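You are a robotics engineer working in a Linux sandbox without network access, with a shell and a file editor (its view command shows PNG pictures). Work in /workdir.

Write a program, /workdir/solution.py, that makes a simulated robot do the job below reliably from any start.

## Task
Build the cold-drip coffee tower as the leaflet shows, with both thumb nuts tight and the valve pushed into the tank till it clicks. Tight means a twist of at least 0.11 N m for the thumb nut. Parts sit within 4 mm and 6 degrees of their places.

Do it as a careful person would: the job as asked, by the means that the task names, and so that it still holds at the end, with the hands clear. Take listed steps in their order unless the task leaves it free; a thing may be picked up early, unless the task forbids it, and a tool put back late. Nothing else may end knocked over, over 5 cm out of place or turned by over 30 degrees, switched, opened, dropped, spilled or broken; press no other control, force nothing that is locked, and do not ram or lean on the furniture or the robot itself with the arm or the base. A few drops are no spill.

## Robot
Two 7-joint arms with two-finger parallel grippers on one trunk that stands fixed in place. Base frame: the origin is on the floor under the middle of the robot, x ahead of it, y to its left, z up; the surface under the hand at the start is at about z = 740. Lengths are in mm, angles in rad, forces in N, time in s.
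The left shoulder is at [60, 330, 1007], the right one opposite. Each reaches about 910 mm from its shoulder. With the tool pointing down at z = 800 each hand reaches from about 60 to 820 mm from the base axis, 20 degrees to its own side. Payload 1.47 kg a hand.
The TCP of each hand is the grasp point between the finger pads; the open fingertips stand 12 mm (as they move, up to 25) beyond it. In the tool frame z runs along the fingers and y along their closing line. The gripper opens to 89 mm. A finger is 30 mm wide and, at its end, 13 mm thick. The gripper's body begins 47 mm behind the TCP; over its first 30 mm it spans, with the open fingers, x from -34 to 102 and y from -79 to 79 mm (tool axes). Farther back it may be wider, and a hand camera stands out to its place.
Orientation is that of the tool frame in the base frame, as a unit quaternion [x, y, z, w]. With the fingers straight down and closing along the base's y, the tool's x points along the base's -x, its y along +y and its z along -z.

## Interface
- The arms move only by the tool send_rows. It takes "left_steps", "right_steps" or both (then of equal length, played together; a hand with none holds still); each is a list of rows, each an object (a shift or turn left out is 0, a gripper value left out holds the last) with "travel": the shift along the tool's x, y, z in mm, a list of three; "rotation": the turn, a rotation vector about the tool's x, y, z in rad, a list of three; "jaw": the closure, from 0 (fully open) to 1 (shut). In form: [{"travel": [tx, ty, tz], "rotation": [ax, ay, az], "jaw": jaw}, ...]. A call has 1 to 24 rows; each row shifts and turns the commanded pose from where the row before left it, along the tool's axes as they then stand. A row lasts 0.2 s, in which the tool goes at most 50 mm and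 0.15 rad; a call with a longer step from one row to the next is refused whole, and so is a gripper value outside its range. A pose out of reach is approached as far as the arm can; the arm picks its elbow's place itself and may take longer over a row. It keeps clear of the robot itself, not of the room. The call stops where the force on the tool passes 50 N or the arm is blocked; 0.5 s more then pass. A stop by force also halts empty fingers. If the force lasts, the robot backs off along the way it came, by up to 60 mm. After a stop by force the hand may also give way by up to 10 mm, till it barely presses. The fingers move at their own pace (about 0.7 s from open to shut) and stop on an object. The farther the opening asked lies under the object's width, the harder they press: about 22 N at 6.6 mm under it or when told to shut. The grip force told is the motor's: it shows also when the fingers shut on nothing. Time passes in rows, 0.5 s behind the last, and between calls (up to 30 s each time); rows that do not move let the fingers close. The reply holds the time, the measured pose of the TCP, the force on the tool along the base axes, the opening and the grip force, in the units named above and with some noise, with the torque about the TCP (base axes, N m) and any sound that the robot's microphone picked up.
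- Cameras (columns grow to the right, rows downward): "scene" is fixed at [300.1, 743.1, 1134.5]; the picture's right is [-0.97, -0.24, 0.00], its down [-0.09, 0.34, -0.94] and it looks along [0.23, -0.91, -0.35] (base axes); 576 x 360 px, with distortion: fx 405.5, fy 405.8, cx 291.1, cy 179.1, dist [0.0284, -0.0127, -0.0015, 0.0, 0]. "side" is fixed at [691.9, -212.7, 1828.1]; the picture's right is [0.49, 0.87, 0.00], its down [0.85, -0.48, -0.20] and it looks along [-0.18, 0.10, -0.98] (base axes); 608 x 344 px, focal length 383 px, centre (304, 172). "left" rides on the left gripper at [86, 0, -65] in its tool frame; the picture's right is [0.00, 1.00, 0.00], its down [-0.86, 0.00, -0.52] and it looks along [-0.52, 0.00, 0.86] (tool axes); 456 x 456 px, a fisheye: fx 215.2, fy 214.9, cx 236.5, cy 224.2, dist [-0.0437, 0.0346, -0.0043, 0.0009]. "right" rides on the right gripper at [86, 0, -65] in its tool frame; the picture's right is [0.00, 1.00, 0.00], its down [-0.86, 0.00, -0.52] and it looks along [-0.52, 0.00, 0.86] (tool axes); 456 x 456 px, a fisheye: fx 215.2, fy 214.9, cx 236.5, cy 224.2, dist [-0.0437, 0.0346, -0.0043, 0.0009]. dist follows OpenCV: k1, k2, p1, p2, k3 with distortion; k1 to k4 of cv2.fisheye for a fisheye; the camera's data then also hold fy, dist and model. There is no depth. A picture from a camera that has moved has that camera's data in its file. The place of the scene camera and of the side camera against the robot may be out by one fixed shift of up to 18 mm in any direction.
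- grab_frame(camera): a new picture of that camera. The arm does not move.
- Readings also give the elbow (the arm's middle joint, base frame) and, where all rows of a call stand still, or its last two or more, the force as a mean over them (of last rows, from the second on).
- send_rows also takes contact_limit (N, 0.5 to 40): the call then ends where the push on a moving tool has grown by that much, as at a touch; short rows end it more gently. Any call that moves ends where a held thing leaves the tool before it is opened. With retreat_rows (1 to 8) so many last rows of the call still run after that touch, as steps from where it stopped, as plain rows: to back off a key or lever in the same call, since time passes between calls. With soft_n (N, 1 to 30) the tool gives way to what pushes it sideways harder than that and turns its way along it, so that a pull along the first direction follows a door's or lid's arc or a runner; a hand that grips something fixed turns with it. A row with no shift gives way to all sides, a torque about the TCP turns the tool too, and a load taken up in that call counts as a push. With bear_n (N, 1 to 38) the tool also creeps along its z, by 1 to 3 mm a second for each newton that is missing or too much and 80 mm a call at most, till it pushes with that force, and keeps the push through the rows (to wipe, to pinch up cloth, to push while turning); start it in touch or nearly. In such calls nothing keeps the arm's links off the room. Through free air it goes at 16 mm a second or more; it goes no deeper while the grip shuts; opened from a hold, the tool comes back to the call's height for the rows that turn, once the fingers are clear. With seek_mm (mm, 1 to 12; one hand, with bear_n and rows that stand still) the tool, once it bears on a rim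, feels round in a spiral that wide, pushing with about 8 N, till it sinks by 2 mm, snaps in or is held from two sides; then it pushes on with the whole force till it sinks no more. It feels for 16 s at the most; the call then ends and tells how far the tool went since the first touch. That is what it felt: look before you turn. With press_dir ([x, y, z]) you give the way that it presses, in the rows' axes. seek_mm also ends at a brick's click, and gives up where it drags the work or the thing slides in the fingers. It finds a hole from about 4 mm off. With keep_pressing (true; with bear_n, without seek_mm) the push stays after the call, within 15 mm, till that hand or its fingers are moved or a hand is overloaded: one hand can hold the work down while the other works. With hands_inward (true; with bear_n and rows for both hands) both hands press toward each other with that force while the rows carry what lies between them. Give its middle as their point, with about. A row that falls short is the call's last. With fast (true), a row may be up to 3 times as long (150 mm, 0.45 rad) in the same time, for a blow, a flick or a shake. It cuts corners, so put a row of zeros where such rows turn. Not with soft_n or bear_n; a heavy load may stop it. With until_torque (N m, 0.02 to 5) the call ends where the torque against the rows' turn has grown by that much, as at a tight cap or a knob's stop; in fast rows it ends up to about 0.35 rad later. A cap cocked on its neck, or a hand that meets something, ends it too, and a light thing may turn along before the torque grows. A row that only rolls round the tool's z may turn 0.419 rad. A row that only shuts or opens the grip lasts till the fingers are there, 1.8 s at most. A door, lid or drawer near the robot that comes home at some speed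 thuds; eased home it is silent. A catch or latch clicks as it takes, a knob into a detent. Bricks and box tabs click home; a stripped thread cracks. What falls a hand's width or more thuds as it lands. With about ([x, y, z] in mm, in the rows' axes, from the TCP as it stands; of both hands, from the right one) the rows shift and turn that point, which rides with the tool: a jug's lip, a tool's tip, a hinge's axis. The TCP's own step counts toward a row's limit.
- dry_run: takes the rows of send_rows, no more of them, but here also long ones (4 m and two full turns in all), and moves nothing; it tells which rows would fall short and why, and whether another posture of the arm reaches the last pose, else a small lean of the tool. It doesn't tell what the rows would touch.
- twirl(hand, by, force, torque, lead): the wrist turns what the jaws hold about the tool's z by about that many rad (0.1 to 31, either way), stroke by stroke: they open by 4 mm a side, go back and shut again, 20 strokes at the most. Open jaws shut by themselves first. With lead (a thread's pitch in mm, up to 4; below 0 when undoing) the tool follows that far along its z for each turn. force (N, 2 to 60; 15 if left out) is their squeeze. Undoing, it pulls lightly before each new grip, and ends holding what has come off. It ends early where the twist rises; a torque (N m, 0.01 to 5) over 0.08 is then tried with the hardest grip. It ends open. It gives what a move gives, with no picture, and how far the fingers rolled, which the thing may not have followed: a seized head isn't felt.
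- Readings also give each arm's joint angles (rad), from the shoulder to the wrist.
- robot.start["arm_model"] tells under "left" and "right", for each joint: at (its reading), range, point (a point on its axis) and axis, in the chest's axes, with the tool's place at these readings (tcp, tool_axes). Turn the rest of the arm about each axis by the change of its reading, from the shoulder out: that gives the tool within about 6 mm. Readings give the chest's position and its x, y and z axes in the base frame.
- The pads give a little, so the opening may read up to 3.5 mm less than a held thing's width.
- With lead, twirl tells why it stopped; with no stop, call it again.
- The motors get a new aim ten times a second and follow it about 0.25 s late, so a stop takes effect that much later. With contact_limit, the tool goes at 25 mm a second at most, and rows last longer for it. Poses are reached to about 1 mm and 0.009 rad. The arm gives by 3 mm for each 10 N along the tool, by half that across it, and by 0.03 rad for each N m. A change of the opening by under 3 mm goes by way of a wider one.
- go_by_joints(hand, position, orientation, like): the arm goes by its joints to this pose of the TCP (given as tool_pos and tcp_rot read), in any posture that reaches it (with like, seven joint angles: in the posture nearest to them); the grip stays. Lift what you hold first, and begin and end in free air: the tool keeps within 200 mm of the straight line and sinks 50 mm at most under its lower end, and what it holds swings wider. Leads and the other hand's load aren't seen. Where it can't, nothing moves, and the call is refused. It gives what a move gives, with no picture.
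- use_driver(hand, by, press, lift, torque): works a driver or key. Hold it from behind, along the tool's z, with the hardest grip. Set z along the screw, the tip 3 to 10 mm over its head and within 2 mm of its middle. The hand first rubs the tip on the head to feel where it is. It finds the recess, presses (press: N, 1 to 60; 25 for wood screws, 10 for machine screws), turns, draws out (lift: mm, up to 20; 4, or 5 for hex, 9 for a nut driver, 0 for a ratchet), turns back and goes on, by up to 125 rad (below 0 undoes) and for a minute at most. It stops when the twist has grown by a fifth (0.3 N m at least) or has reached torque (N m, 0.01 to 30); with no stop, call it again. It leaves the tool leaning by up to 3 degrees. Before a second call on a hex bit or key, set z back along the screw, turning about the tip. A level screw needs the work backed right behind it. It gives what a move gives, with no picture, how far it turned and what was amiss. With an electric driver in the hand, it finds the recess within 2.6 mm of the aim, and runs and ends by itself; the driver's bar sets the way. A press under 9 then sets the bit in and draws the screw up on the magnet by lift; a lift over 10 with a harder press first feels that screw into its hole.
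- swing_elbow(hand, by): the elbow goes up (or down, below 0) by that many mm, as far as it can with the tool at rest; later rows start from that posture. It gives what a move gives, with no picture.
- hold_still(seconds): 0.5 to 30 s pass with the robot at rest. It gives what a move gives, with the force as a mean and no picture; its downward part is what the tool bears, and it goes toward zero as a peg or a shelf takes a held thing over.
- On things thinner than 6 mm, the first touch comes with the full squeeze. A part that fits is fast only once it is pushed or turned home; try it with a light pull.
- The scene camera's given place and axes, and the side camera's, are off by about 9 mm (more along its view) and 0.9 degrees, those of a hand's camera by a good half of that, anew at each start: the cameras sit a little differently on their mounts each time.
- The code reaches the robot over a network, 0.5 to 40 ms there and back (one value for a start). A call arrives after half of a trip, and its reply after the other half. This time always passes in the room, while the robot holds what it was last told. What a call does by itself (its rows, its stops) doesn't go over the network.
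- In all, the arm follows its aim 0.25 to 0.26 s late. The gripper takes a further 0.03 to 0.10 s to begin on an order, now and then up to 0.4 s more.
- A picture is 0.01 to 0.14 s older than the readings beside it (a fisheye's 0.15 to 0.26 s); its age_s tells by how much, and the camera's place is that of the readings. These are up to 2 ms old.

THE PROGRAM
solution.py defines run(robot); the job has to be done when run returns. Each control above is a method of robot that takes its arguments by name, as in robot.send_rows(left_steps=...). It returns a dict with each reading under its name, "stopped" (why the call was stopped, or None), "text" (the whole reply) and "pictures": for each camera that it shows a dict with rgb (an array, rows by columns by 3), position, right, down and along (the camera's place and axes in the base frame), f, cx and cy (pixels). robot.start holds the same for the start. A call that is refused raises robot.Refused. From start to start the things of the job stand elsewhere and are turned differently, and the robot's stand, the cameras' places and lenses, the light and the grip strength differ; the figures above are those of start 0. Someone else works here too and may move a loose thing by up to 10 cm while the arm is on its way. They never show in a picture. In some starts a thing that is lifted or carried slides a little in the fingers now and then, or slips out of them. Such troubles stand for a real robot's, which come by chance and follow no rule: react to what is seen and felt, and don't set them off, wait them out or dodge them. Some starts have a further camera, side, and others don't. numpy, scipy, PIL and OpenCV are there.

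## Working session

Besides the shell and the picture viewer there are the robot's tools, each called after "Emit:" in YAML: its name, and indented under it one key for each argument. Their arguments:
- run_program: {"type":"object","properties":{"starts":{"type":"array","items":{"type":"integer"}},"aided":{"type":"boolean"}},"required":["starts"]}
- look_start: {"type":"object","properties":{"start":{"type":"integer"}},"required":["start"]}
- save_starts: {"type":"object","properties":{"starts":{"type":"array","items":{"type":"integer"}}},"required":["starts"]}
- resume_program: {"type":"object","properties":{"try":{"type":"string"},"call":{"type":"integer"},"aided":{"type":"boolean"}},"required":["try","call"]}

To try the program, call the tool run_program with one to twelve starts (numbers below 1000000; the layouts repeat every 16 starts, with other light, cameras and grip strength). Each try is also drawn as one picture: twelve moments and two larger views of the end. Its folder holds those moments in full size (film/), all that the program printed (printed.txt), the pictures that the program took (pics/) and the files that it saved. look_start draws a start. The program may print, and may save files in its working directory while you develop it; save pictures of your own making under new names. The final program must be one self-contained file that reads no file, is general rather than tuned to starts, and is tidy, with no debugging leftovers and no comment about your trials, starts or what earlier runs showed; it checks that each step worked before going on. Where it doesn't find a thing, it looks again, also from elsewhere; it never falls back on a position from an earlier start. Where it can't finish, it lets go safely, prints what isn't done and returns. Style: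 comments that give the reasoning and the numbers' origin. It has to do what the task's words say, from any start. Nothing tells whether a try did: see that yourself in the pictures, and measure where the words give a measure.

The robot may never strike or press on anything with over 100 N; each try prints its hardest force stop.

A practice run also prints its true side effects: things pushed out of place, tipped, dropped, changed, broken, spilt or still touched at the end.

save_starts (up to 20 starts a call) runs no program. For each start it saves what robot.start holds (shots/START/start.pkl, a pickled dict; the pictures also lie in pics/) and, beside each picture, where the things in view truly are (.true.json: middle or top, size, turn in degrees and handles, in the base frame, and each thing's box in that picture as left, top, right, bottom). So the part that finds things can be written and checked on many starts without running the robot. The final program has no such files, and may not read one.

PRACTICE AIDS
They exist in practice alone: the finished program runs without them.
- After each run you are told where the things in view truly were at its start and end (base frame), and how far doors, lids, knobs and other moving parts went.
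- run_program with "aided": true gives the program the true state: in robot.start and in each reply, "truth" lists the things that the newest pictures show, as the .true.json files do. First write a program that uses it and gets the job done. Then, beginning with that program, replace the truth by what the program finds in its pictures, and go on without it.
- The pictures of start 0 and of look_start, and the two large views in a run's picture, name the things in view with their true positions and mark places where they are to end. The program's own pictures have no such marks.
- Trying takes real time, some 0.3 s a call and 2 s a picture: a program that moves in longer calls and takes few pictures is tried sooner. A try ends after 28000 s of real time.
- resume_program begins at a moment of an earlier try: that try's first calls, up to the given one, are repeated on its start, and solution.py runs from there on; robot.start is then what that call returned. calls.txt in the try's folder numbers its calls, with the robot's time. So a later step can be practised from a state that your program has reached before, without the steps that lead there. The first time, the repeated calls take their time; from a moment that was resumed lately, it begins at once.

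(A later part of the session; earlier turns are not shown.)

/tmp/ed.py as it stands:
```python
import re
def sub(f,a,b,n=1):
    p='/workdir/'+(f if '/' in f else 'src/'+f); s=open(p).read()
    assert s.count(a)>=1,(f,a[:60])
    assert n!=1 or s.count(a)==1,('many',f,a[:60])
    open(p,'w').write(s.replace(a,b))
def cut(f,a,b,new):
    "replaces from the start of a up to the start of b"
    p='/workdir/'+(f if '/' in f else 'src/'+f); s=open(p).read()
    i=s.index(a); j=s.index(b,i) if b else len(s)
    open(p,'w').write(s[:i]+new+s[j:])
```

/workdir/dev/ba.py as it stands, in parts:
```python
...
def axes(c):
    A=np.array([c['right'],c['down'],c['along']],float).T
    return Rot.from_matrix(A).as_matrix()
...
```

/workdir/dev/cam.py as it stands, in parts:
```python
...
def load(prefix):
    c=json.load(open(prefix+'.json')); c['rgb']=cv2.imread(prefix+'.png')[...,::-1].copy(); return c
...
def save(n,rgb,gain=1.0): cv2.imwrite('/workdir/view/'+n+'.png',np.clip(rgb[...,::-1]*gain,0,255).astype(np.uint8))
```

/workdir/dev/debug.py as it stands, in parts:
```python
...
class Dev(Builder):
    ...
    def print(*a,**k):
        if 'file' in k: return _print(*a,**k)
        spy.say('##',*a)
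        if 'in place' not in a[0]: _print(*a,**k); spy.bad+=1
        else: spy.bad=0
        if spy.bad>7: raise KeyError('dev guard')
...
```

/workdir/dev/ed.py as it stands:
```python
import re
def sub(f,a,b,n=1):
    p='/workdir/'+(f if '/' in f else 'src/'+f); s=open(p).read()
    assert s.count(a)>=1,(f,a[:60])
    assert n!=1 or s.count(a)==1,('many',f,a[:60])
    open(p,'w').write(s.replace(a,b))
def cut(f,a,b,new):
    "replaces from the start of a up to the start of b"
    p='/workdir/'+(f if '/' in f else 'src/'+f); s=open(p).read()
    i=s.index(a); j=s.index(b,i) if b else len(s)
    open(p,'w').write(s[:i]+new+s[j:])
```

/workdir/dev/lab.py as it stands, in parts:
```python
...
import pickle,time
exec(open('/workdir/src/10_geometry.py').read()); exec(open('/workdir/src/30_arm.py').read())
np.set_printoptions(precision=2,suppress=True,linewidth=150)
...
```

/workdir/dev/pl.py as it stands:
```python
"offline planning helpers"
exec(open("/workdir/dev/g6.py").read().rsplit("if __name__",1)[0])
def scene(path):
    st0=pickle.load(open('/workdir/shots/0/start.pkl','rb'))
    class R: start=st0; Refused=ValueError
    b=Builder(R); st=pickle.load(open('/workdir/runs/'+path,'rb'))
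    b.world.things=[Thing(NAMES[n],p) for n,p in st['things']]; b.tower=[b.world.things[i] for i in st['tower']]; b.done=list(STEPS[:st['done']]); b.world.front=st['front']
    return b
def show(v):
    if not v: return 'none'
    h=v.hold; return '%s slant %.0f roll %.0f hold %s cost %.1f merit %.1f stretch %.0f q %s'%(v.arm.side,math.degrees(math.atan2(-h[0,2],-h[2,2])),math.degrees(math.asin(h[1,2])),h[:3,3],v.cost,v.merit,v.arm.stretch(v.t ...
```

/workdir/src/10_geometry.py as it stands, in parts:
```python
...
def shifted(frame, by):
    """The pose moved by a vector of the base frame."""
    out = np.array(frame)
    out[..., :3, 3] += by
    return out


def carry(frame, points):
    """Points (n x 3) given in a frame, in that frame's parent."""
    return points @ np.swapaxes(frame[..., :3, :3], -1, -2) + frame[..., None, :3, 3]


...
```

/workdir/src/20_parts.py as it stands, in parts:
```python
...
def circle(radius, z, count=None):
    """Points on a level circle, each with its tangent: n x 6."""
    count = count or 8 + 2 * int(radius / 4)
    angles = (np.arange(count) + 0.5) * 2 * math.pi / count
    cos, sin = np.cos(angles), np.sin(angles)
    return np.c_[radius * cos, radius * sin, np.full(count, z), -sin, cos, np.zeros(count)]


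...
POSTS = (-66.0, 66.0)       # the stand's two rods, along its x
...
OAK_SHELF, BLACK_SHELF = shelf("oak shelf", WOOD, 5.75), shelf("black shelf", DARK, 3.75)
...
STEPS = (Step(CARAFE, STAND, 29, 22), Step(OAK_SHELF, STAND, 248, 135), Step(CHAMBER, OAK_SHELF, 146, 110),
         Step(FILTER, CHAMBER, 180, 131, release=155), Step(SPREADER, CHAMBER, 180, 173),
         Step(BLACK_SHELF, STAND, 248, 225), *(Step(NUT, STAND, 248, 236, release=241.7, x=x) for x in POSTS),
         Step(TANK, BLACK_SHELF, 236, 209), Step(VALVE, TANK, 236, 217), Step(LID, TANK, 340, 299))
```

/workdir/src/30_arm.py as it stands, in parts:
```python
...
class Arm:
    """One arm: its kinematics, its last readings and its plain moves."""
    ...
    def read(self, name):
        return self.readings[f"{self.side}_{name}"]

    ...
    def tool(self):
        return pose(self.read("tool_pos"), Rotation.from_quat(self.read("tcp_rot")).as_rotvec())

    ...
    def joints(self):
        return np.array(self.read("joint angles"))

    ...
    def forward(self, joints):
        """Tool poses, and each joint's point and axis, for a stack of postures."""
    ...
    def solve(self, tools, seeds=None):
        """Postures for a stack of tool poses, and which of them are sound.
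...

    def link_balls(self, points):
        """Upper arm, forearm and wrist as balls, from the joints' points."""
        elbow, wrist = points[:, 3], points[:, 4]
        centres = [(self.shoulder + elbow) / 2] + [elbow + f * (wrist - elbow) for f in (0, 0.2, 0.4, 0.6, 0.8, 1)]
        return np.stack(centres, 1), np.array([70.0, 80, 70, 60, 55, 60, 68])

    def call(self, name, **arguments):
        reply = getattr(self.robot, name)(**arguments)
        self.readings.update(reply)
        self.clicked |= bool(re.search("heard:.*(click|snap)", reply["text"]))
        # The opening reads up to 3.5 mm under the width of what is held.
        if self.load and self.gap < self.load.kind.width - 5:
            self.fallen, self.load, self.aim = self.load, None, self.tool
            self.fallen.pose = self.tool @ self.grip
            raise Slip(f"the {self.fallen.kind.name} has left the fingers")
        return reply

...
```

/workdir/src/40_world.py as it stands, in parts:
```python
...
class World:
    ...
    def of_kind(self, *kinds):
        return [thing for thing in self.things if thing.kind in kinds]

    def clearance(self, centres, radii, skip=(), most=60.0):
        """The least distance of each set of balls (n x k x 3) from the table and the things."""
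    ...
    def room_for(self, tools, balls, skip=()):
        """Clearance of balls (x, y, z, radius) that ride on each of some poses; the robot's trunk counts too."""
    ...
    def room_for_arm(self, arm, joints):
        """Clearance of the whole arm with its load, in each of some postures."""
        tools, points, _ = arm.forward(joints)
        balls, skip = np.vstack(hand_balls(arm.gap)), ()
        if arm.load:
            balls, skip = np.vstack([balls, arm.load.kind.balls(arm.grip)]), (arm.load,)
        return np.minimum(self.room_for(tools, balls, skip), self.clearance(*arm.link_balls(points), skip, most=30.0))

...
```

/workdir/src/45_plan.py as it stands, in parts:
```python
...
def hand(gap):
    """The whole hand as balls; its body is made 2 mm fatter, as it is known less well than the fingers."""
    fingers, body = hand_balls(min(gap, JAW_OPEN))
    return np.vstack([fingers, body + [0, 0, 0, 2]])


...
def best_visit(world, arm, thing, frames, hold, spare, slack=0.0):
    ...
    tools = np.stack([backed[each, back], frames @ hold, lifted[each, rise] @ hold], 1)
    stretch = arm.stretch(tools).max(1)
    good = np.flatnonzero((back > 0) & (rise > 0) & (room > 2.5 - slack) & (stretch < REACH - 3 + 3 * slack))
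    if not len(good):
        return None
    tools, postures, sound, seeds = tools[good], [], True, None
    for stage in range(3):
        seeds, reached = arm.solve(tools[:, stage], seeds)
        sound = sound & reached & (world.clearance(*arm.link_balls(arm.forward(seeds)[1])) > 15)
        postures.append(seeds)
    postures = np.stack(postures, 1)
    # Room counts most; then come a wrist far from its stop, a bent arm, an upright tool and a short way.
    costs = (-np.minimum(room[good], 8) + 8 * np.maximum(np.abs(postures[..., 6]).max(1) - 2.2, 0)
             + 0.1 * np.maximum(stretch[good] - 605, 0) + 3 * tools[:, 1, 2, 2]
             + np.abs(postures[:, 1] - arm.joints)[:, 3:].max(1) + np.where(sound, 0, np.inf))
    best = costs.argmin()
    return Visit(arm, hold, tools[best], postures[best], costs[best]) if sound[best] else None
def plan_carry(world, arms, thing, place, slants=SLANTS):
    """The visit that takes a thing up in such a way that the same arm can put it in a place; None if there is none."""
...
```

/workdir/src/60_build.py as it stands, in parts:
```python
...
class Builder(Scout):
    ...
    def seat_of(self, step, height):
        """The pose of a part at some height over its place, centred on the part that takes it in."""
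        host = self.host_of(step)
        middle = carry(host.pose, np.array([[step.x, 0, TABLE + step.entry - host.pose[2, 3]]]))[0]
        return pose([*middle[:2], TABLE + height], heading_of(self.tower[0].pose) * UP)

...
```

```bash
cd /workdir; export OMP_NUM_THREADS=1 OPENBLAS_NUM_THREADS=1; cat > /tmp/t.py <<'E'
exec(open("/workdir/dev/pl.py").read())
b=scene('023_start29/state334.pkl'); w=b.world; step=STEPS[5]; part=w.of_kind(BLACK_SHELF)[0]; seat=b.seat_of(step,step.release)
v=plan_carry(w,b.arms,part,seat); arm=v.arm; print(show(v), v.empty_posture, v.tool[:3,3], v.empty[:3,3])
print('rods',carry(b.tower[0].pose,np.array([[x,0,248] for x in POSTS])))
for name,T in ('gate',v.empty),('stop',shifted(v.tool,[10.7,4.3,41.7])),('end',v.tool):
  for seed in v.empty_posture,np.array([0.5,0.9,0.1,1.1,0.1,0.7,2.1]):
    q,ok=arm.solve(T[None],seed); _,P,A=arm.forward(q); c,r=arm.link_balls(P)
    print(name,q[0],'elbow',P[0,3],'wrist',P[0,4],P[0,5],P[0,6],[round(float(w.clearance(c[:,i:i+1],r[i])[0])) for i in range(7)], w.room_for(T[None],hand(71)[-12:],(part,)))
print(arm.points,arm.axes,arm.tool_at)
E
python /tmp/t.py
```

```text
right slant 15 roll 11 hold [21.49 -2.55 18.75] cost -3.8 merit -1.0 stretch 637 q [ 0.46  1.17  0.07  0.78  0.1   0.91 -1.15] [ 0.45  1.07  0.07  0.93  0.11  0.86 -1.17] [735.77  61.51 778.75] [728.33  51.26 816.69]
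rods [[ 628.05 -129.34  988.  ]
 [ 546.32 -232.99  988.  ]]
gate [ 0.45  1.07  0.07  0.93  0.11  0.86 -1.17] elbow [ 312.68 -203.93 1101.8 ] wrist [ 614.89  -40.03 1029.99] [ 614.89  -40.03 1029.99] [700.47  12.83 958.77] [60, 60, 60, 60, 60, 46, 29] [30.]
gate [ 0.78  1.23 -0.77  0.77  0.95  1.13  2.93] elbow [ 291.59 -152.91 1068.07] wrist [ 613.43  -14.53 1042.99] [ 613.43  -14.53 1042.99] [702.17  20.37 964.92] [60, 60, 60, 60, 60, 60, 58] [30.]
stop [ 0.47  1.35  0.07  0.4   0.09  1.1  -1.13] elbow [ 323.41 -191.43 1019.74] wrist [ 633.92  -27.85 1033.29] [ 633.92  -27.85 1033.29] [718.41  27.29 962.51] [60, 60, 60, 60, 60, 36, 41] [30.]
stop [ 0.62  1.35 -0.6   0.43  0.76  1.19  2.93] elbow [ 317.54 -181.76 1028.04] wrist [ 624.88  -12.42 1042.98] [ 624.88  -12.42 1042.98] [711.17  32.77 967.48] [60, 60, 60, 60, 60, 55, 59] [30.]
end [ 0.46  1.21  0.07  0.78  0.1   0.86 -1.16] elbow [ 320.44 -195.71 1060.59] wrist [622.57 -30.28 991.96] [622.57 -30.28 991.96] [707.9   23.09 920.83] [60, 60, 60, 60, 60, 32, 29] [30.]
end [ 0.71  1.35 -0.72  0.6   0.91  1.11  2.93] elbow [ 306.83 -164.98 1031.1 ] wrist [ 620.49   -8.96 1005.9 ] [ 620.49   -8.96 1005.9 ] [708.    30.37 928.55] [60, 60, 60, 60, 60, 53, 51] [30.]
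[[  60.23 -329.98 1006.9 ]
 [  60.23 -329.98 1006.9 ]
 [  25.48 -449.99 1271.9 ]
 [  75.98 -440.67 1282.8 ]
 [ 410.23 -336.84 1253.7 ]
 [ 410.23 -336.84 1253.7 ]
 [ 480.62 -308.11 1156.7 ]] [[ 0.    0.    1.  ]
 [-0.96  0.28  0.  ]
 [-0.12 -0.41  0.9 ]
 [-0.25  0.89  0.37]
 [ 0.89  0.36 -0.28]
 [-0.38  0.93 -0.  ]
 [ 0.   -0.   -1.  ]] [[  -1.     -0.      0.    480.62]
 [  -0.      1.     -0.   -308.11]
 [  -0.     -0.     -1.   1006.9 ]
 [   0.      0.      0.      1.  ]]
```

View /workdir/runs/025_start29/film.png

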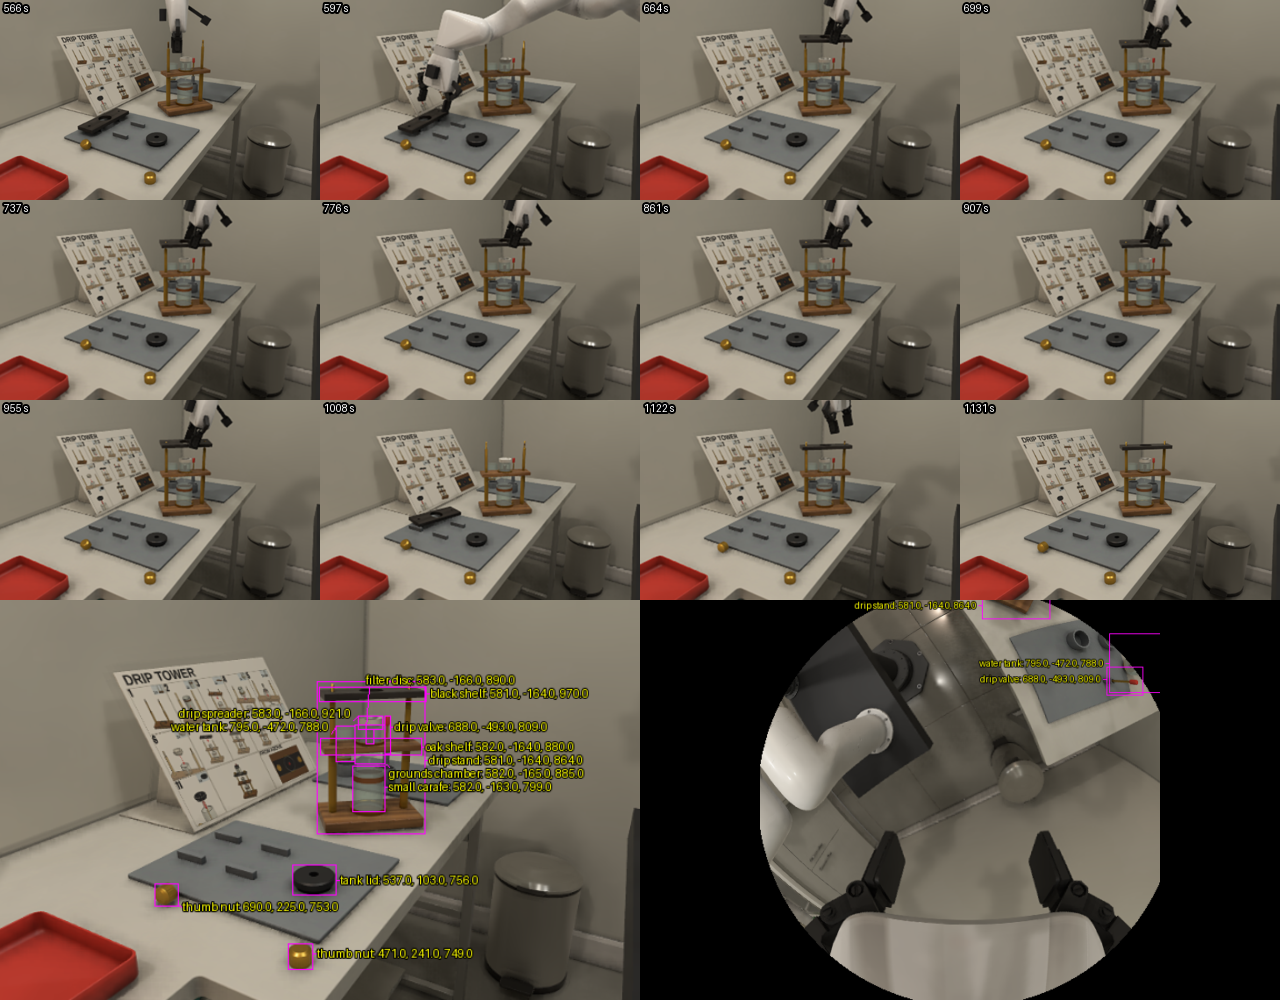

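```bash
cd /workdir; export OMP_NUM_THREADS=1 OPENBLAS_NUM_THREADS=1; ls shots | tr '\n' ' '; cat > dev/arm_overlay.py <<'E'
exec(open("/workdir/dev/pl.py").read())
def overlay(n,cam,side,Z=3):
    st=pickle.load(open('/workdir/shots/%d/start.pkl'%n,'rb'))
    if cam not in st['pictures']: return None
    class R: start=st
    p=st['pictures'][cam]; A=np.array([p['right'],p['down'],p['along']]); im=cv2.resize(np.clip(p['rgb']*1.3,0,255).astype(np.uint8),None,fx=Z,fy=Z,interpolation=cv2.INTER_CUBIC)
    for s in side:
        arm=Arm(R,s,dict(st)); T,P,X=arm.forward(arm.joints[None])
        c,r=arm.link_balls(P) if arm.link_balls.__code__.co_argcount==2 else arm.link_balls(P,X)
        h=hand(89); c=np.vstack([c[0],carry(T[0],h[-12:,:3]),P[0]]); r=np.r_[r,h[-12:,3]-2,[2]*7]
        for q,rr in zip(c,r):
            l=A@(q-p['position']); u=(l[:2]/l[2]*p['f']+[p['cx'],p['cy']]+.5)*Z
            if l[2]>50: cv2.circle(im,tuple(int(x) for x in u),int(rr/l[2]*p['f']*Z),(255,0,0) if rr>2 else (0,0,255),1 if rr>2 else -1)
    return im
if __name__=='__main__':
    ims=[im for n in map(int,sys.argv[2:]) for im in [overlay(n,sys.argv[1],('left','right'),2)] if im is not None]
    w=min(i.shape[1] for i in ims); save('a',np.vstack([i[:,:w] for i in ims[:2]]))
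E
python dev/arm_overlay.py side 0 1 2 3 4 5
```

```text
0 1 10 11 12 13 14 15 2 3 4 5 6 7 8 9 
```

View /workdir/view/a.png

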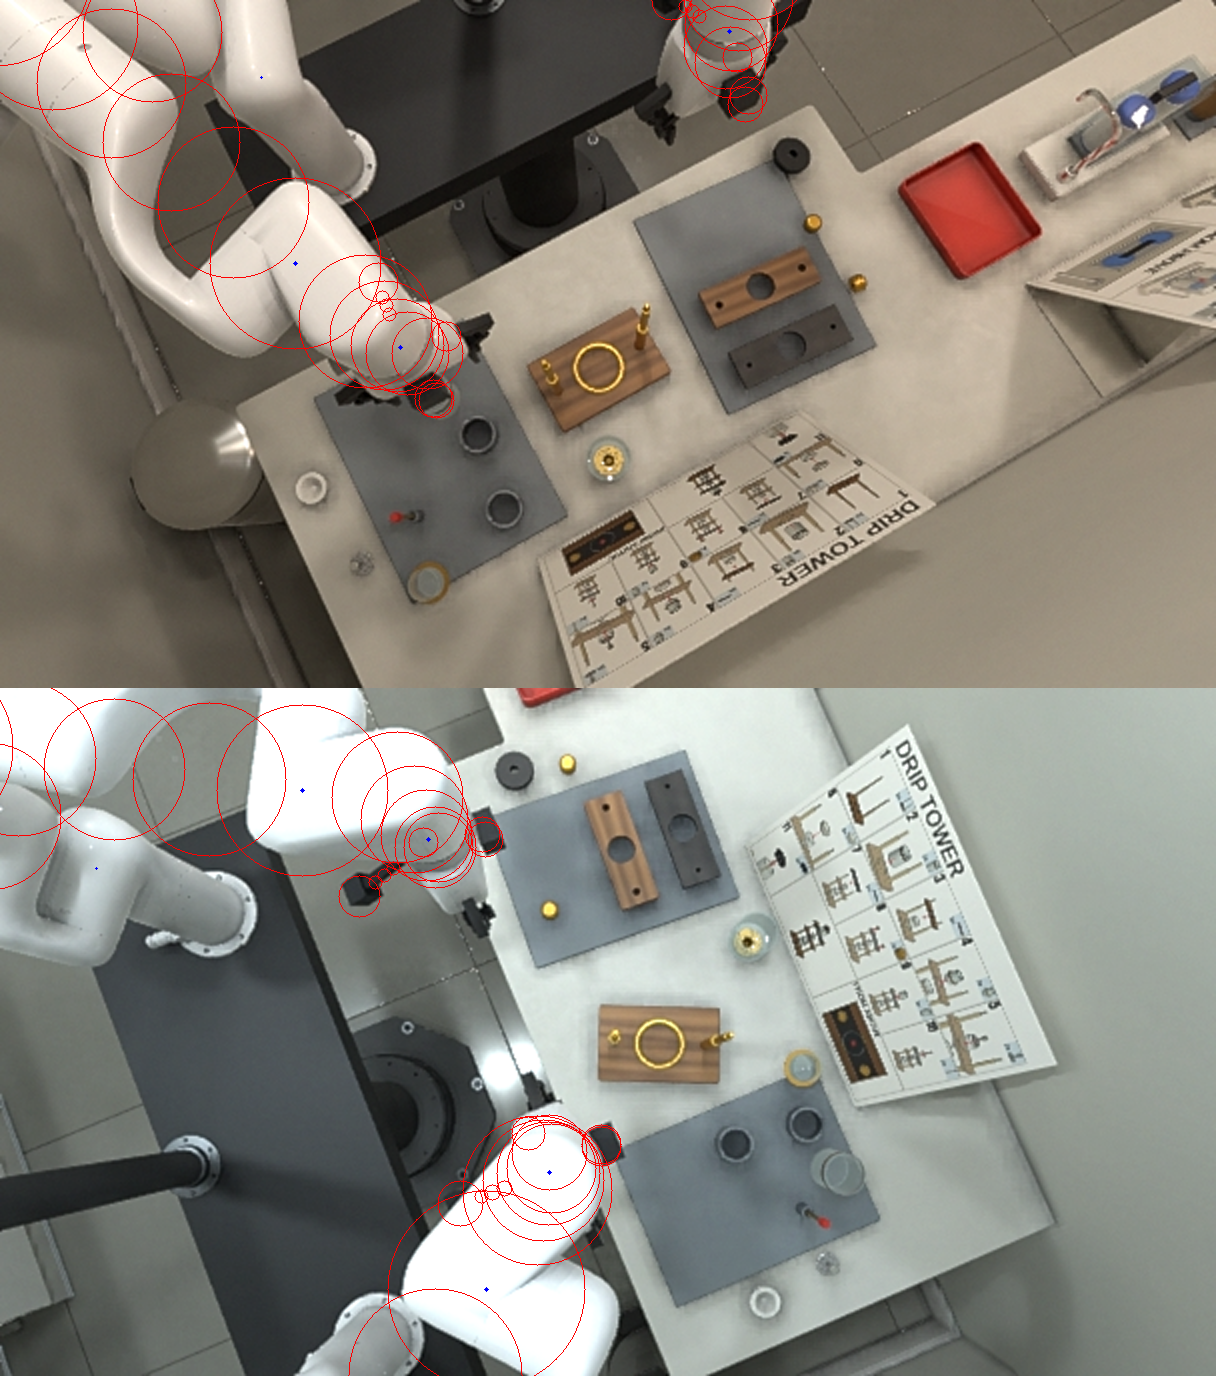

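```bash
cd /workdir; export OMP_NUM_THREADS=1 OPENBLAS_NUM_THREADS=1; cat > /tmp/e.py <<'E'
exec(open('/workdir/dev/ed.py').read())
cut('30_arm.py','''    def link_balls(''','''    def call(''','''    def link_balls(self, points, axes):
        """Upper arm, forearm and wrist as balls, from the joints' points and axes: (centres, radii)."""
        elbow, wrist = points[:, 3:4], points[:, 4:5]
        straight = elbow + np.array([[0.0], [0.2], [0.4]]) * (wrist - elbow)
        # Pictures from above show the forearm bent aside, to meet the wrist from the far end of its sixth axis.
        back, aside, radii = np.array([(0, -8, 56), (0, 62, 54), (55, 70, 44), (110, 64, 44), (160, 35, 48)]).T
        bent = wrist - back[:, None] * axes[:, 4:5] - aside[:, None] * axes[:, 5:6]
        return np.hstack([(self.shoulder + elbow) / 2, straight, bent]), np.r_[70.0, 80, 70, 60, radii]

''')
sub('40_world.py','''        tools, points, _ = arm.forward(joints)''','''        tools, points, axes = arm.forward(joints)''')
sub('40_world.py','''arm.link_balls(points)''','''arm.link_balls(points, axes)''')
sub('45_plan.py','''arm.link_balls(arm.forward(seeds)[1])''','''arm.link_balls(*arm.forward(seeds)[1:])''')
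E
python /tmp/e.py; cat > /tmp/t.py <<'E'
exec(open("/workdir/dev/arm_overlay.py").read().rsplit("if __name__",1)[0])
ims=[im for n in range(16) for im in [overlay(n,'side',('left','right'),2)] if im is not None]
print([i.shape for i in ims]); ims=[cv2.resize(i,(800,452),interpolation=cv2.INTER_AREA) for i in ims]
save('a',np.vstack([np.hstack(ims[i:i+2]) for i in (0,2,4)]))
E
python /tmp/t.py
```

```text
[(688, 1216, 3), (688, 1216, 3), (688, 1216, 3), (688, 1216, 3), (688, 1216, 3), (688, 1216, 3), (688, 1216, 3), (688, 1216, 3), (688, 1216, 3), (688, 1216, 3), (688, 1216, 3), (688, 1216, 3), (688, 1216, 3), (688, 1216, 3), (688, 1216, 3), (688, 1216, 3)]
```

View /workdir/view/a.png

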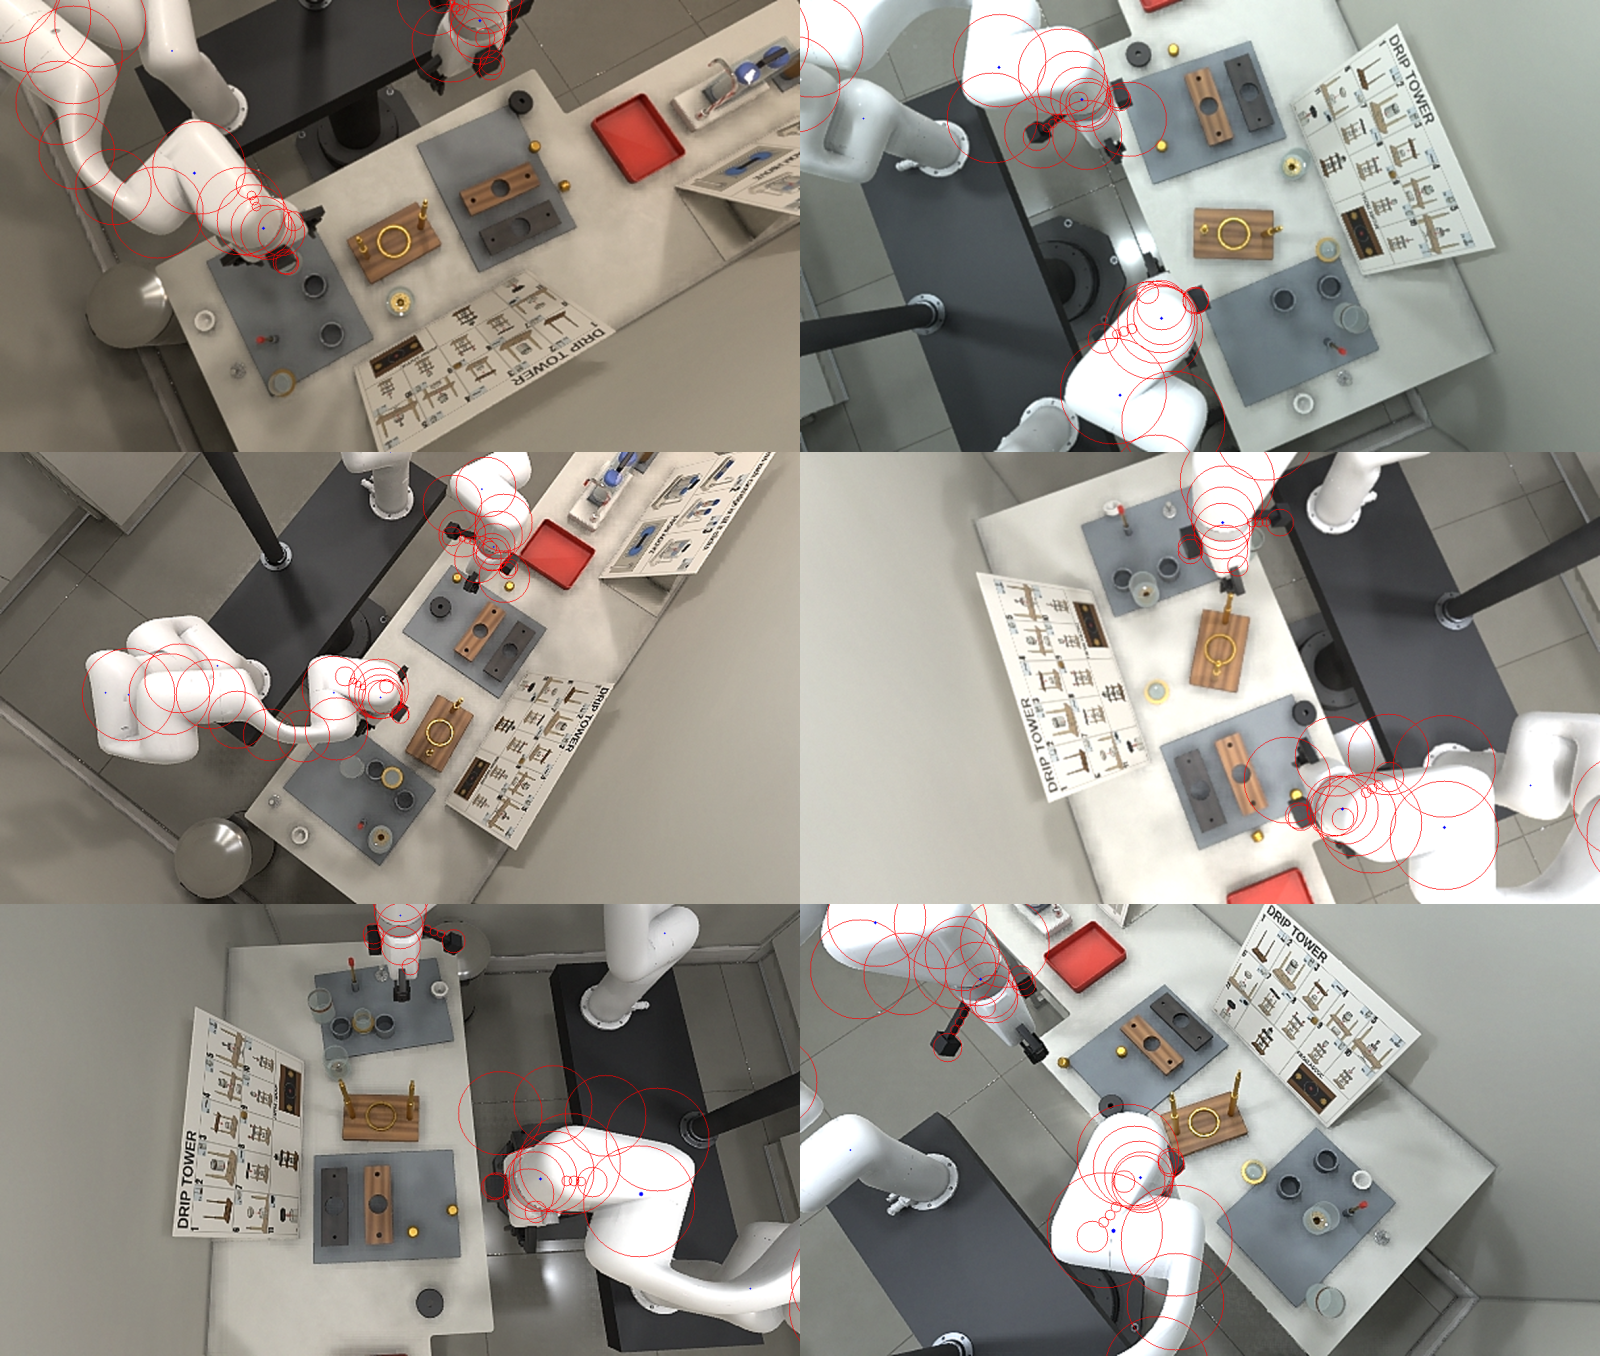

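```bash
cd /workdir; export OMP_NUM_THREADS=1 OPENBLAS_NUM_THREADS=1; cat > /tmp/e.py <<'E'
exec(open('/workdir/dev/ed.py').read())
cut('30_arm.py','''    def link_balls(''','''    def call(''','''    def link_balls(self, points, axes):
        """Upper arm, forearm and wrist as balls, from the joints' points and axes: (centres, radii)."""
        elbow, wrist = points[:, 3:4], points[:, 4:5]
        straight = elbow + np.array([[0.0], [0.2], [0.4]]) * (wrist - elbow)
        # Pictures from above show the elbow's housing and the forearm bent outward; the arms mirror each other.
        axes = axes * np.sign(self.shoulder[1])
        back, out, radii = np.array([(0, -8, 56), (0, 62, 54), (55, 70, 42), (110, 64, 40), (160, 35, 45)]).T
        bent = wrist + back[:, None] * axes[:, 4:5] + out[:, None] * axes[:, 5:6]
        centres = np.hstack([(self.shoulder + elbow) / 2, elbow + 55 * axes[:, 3:4], straight, bent])
        return centres, np.r_[70.0, 65, 75, 68, 58, radii]

''')
E
python /tmp/e.py; cat > /tmp/t.py <<'E'
exec(open("/workdir/dev/arm_overlay.py").read().rsplit("if __name__",1)[0])
ims=[im for n,c in ((2,'side'),(4,'side'),(5,'side'),(1,'side'),(6,'side'),(7,'side')) for im in [overlay(n,c,('left','right'),2)] if im is not None]
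ims=[cv2.resize(i,(800,452),interpolation=cv2.INTER_AREA) for i in ims]
save('a',np.vstack([np.hstack(ims[i:i+2]) for i in (0,2,4)]))
E
python /tmp/t.py
```

```text
(no output)
```

View /workdir/view/a.png

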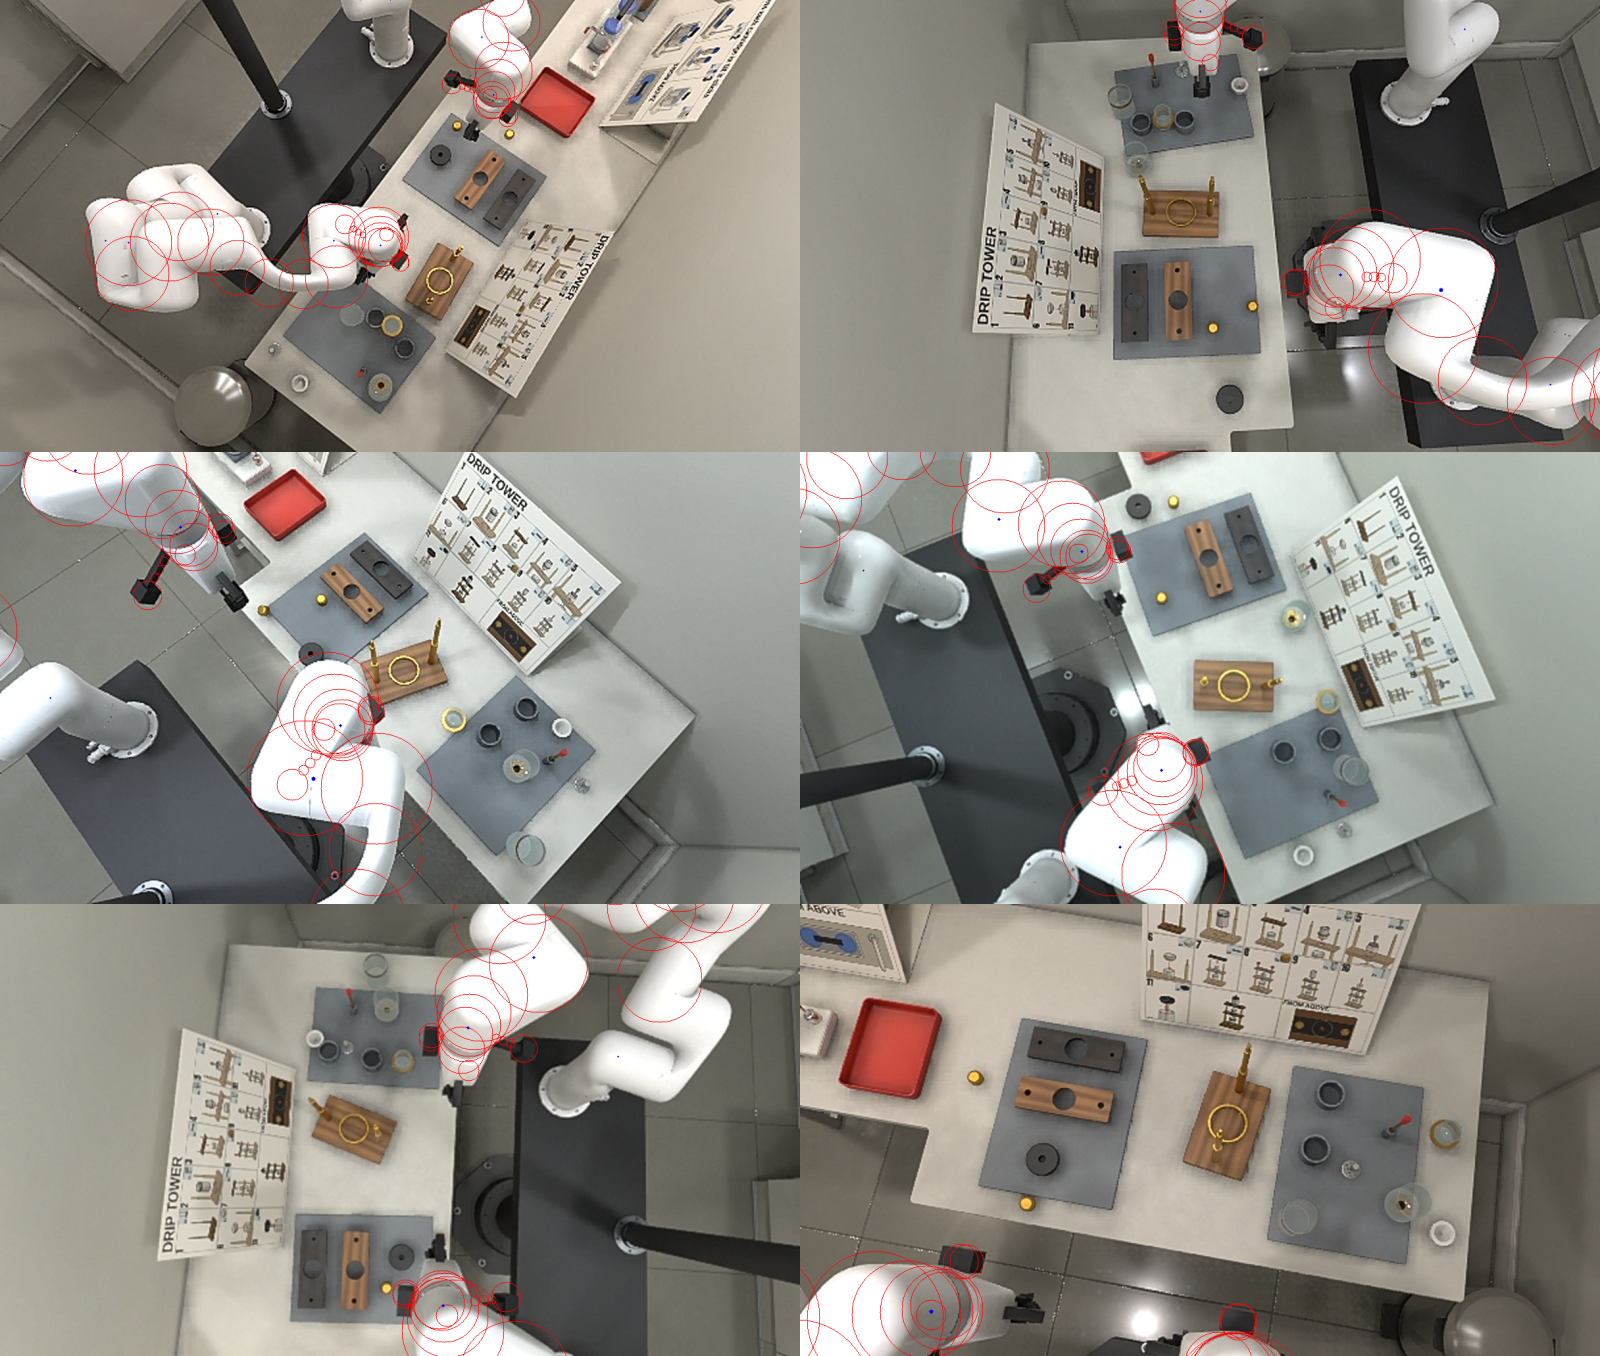

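```bash
cd /workdir; for f in runs/0{19,20,21,22,23}*/log.txt; do awk -v f=$(echo $f | cut -d/ -f2) '/held gap/{t=$2} /grip change/{g=1} /held gap/{g=0} /left the fingers/ && /##/{printf "%s %s after %ds %s :", f, $6" "$7, $2-t, g?"(at tower)":""; w=1} w && /found again|seat|nowhere/{$1="";$2=""; print substr($0,1,95); w=0}' $f; done
```

```text
021_start18 oak shelf after 3s  :  found again oak shelf [534. 113. 766.] err [-0.5 -0.7 -6.5] tilt 0/13 yaw -0.4
022_start25 oak shelf after 2s  :  found again oak shelf [590. 145. 765.] err [-0.2 -0.4 0.5] tilt 0/0 yaw 0.2
022_start25 black shelf after 3s  :  found again black shelf [672. 151. 765.] err [ 0.3 -0.3 0.5] tilt 0/0 yaw -0.3
023_start17 grounds chamber after 4s  :  found again grounds chamber [ 723. -180. 765.] err [ 0.8 -0.1 0.6] tilt 71/72
023_start17 filter disc after 67s (at tower) :  found again filter disc [ 690. -483. 759.] err [ 0. 0.2 -0. ] tilt 0/0
023_start17 tank lid after 6s  :  found again tank lid [583. 102. 757.] err [0.4 0.5 0.6] tilt 0/0
023_start17 tank lid after 4s  :  found again tank lid [593. 33. 749.] err [ 1. 0.3 -0.4] tilt 0/0
023_start20 thumb nut after 4s  :  found again thumb nut [543. 52. 757.] err [-0.5 0.1 0.1] tilt 0/180
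023_start20 thumb nut after 3s  :  found again thumb nut [594. 32. 760.] err [-0.5 0.1 -0.7] tilt 90/90
023_start35 thumb nut after 66s (at tower) :  found again thumb nut [396. 253. 757.] err [0.4 0.6 0.1] tilt 0/0
023_start35 thumb nut after 5s  :  found again thumb nut [452. 200. 760.] err [-0.9 -1.2 -0.6] tilt 93/90
023_start41 thumb nut after 3s  :  found again thumb nut [495. 126. 761.] err [ 0.4 -0.3 -0.4] tilt 90/90awk: fatal: cannot open file `runs/019*/log.txt' for reading: No such file or directory
```

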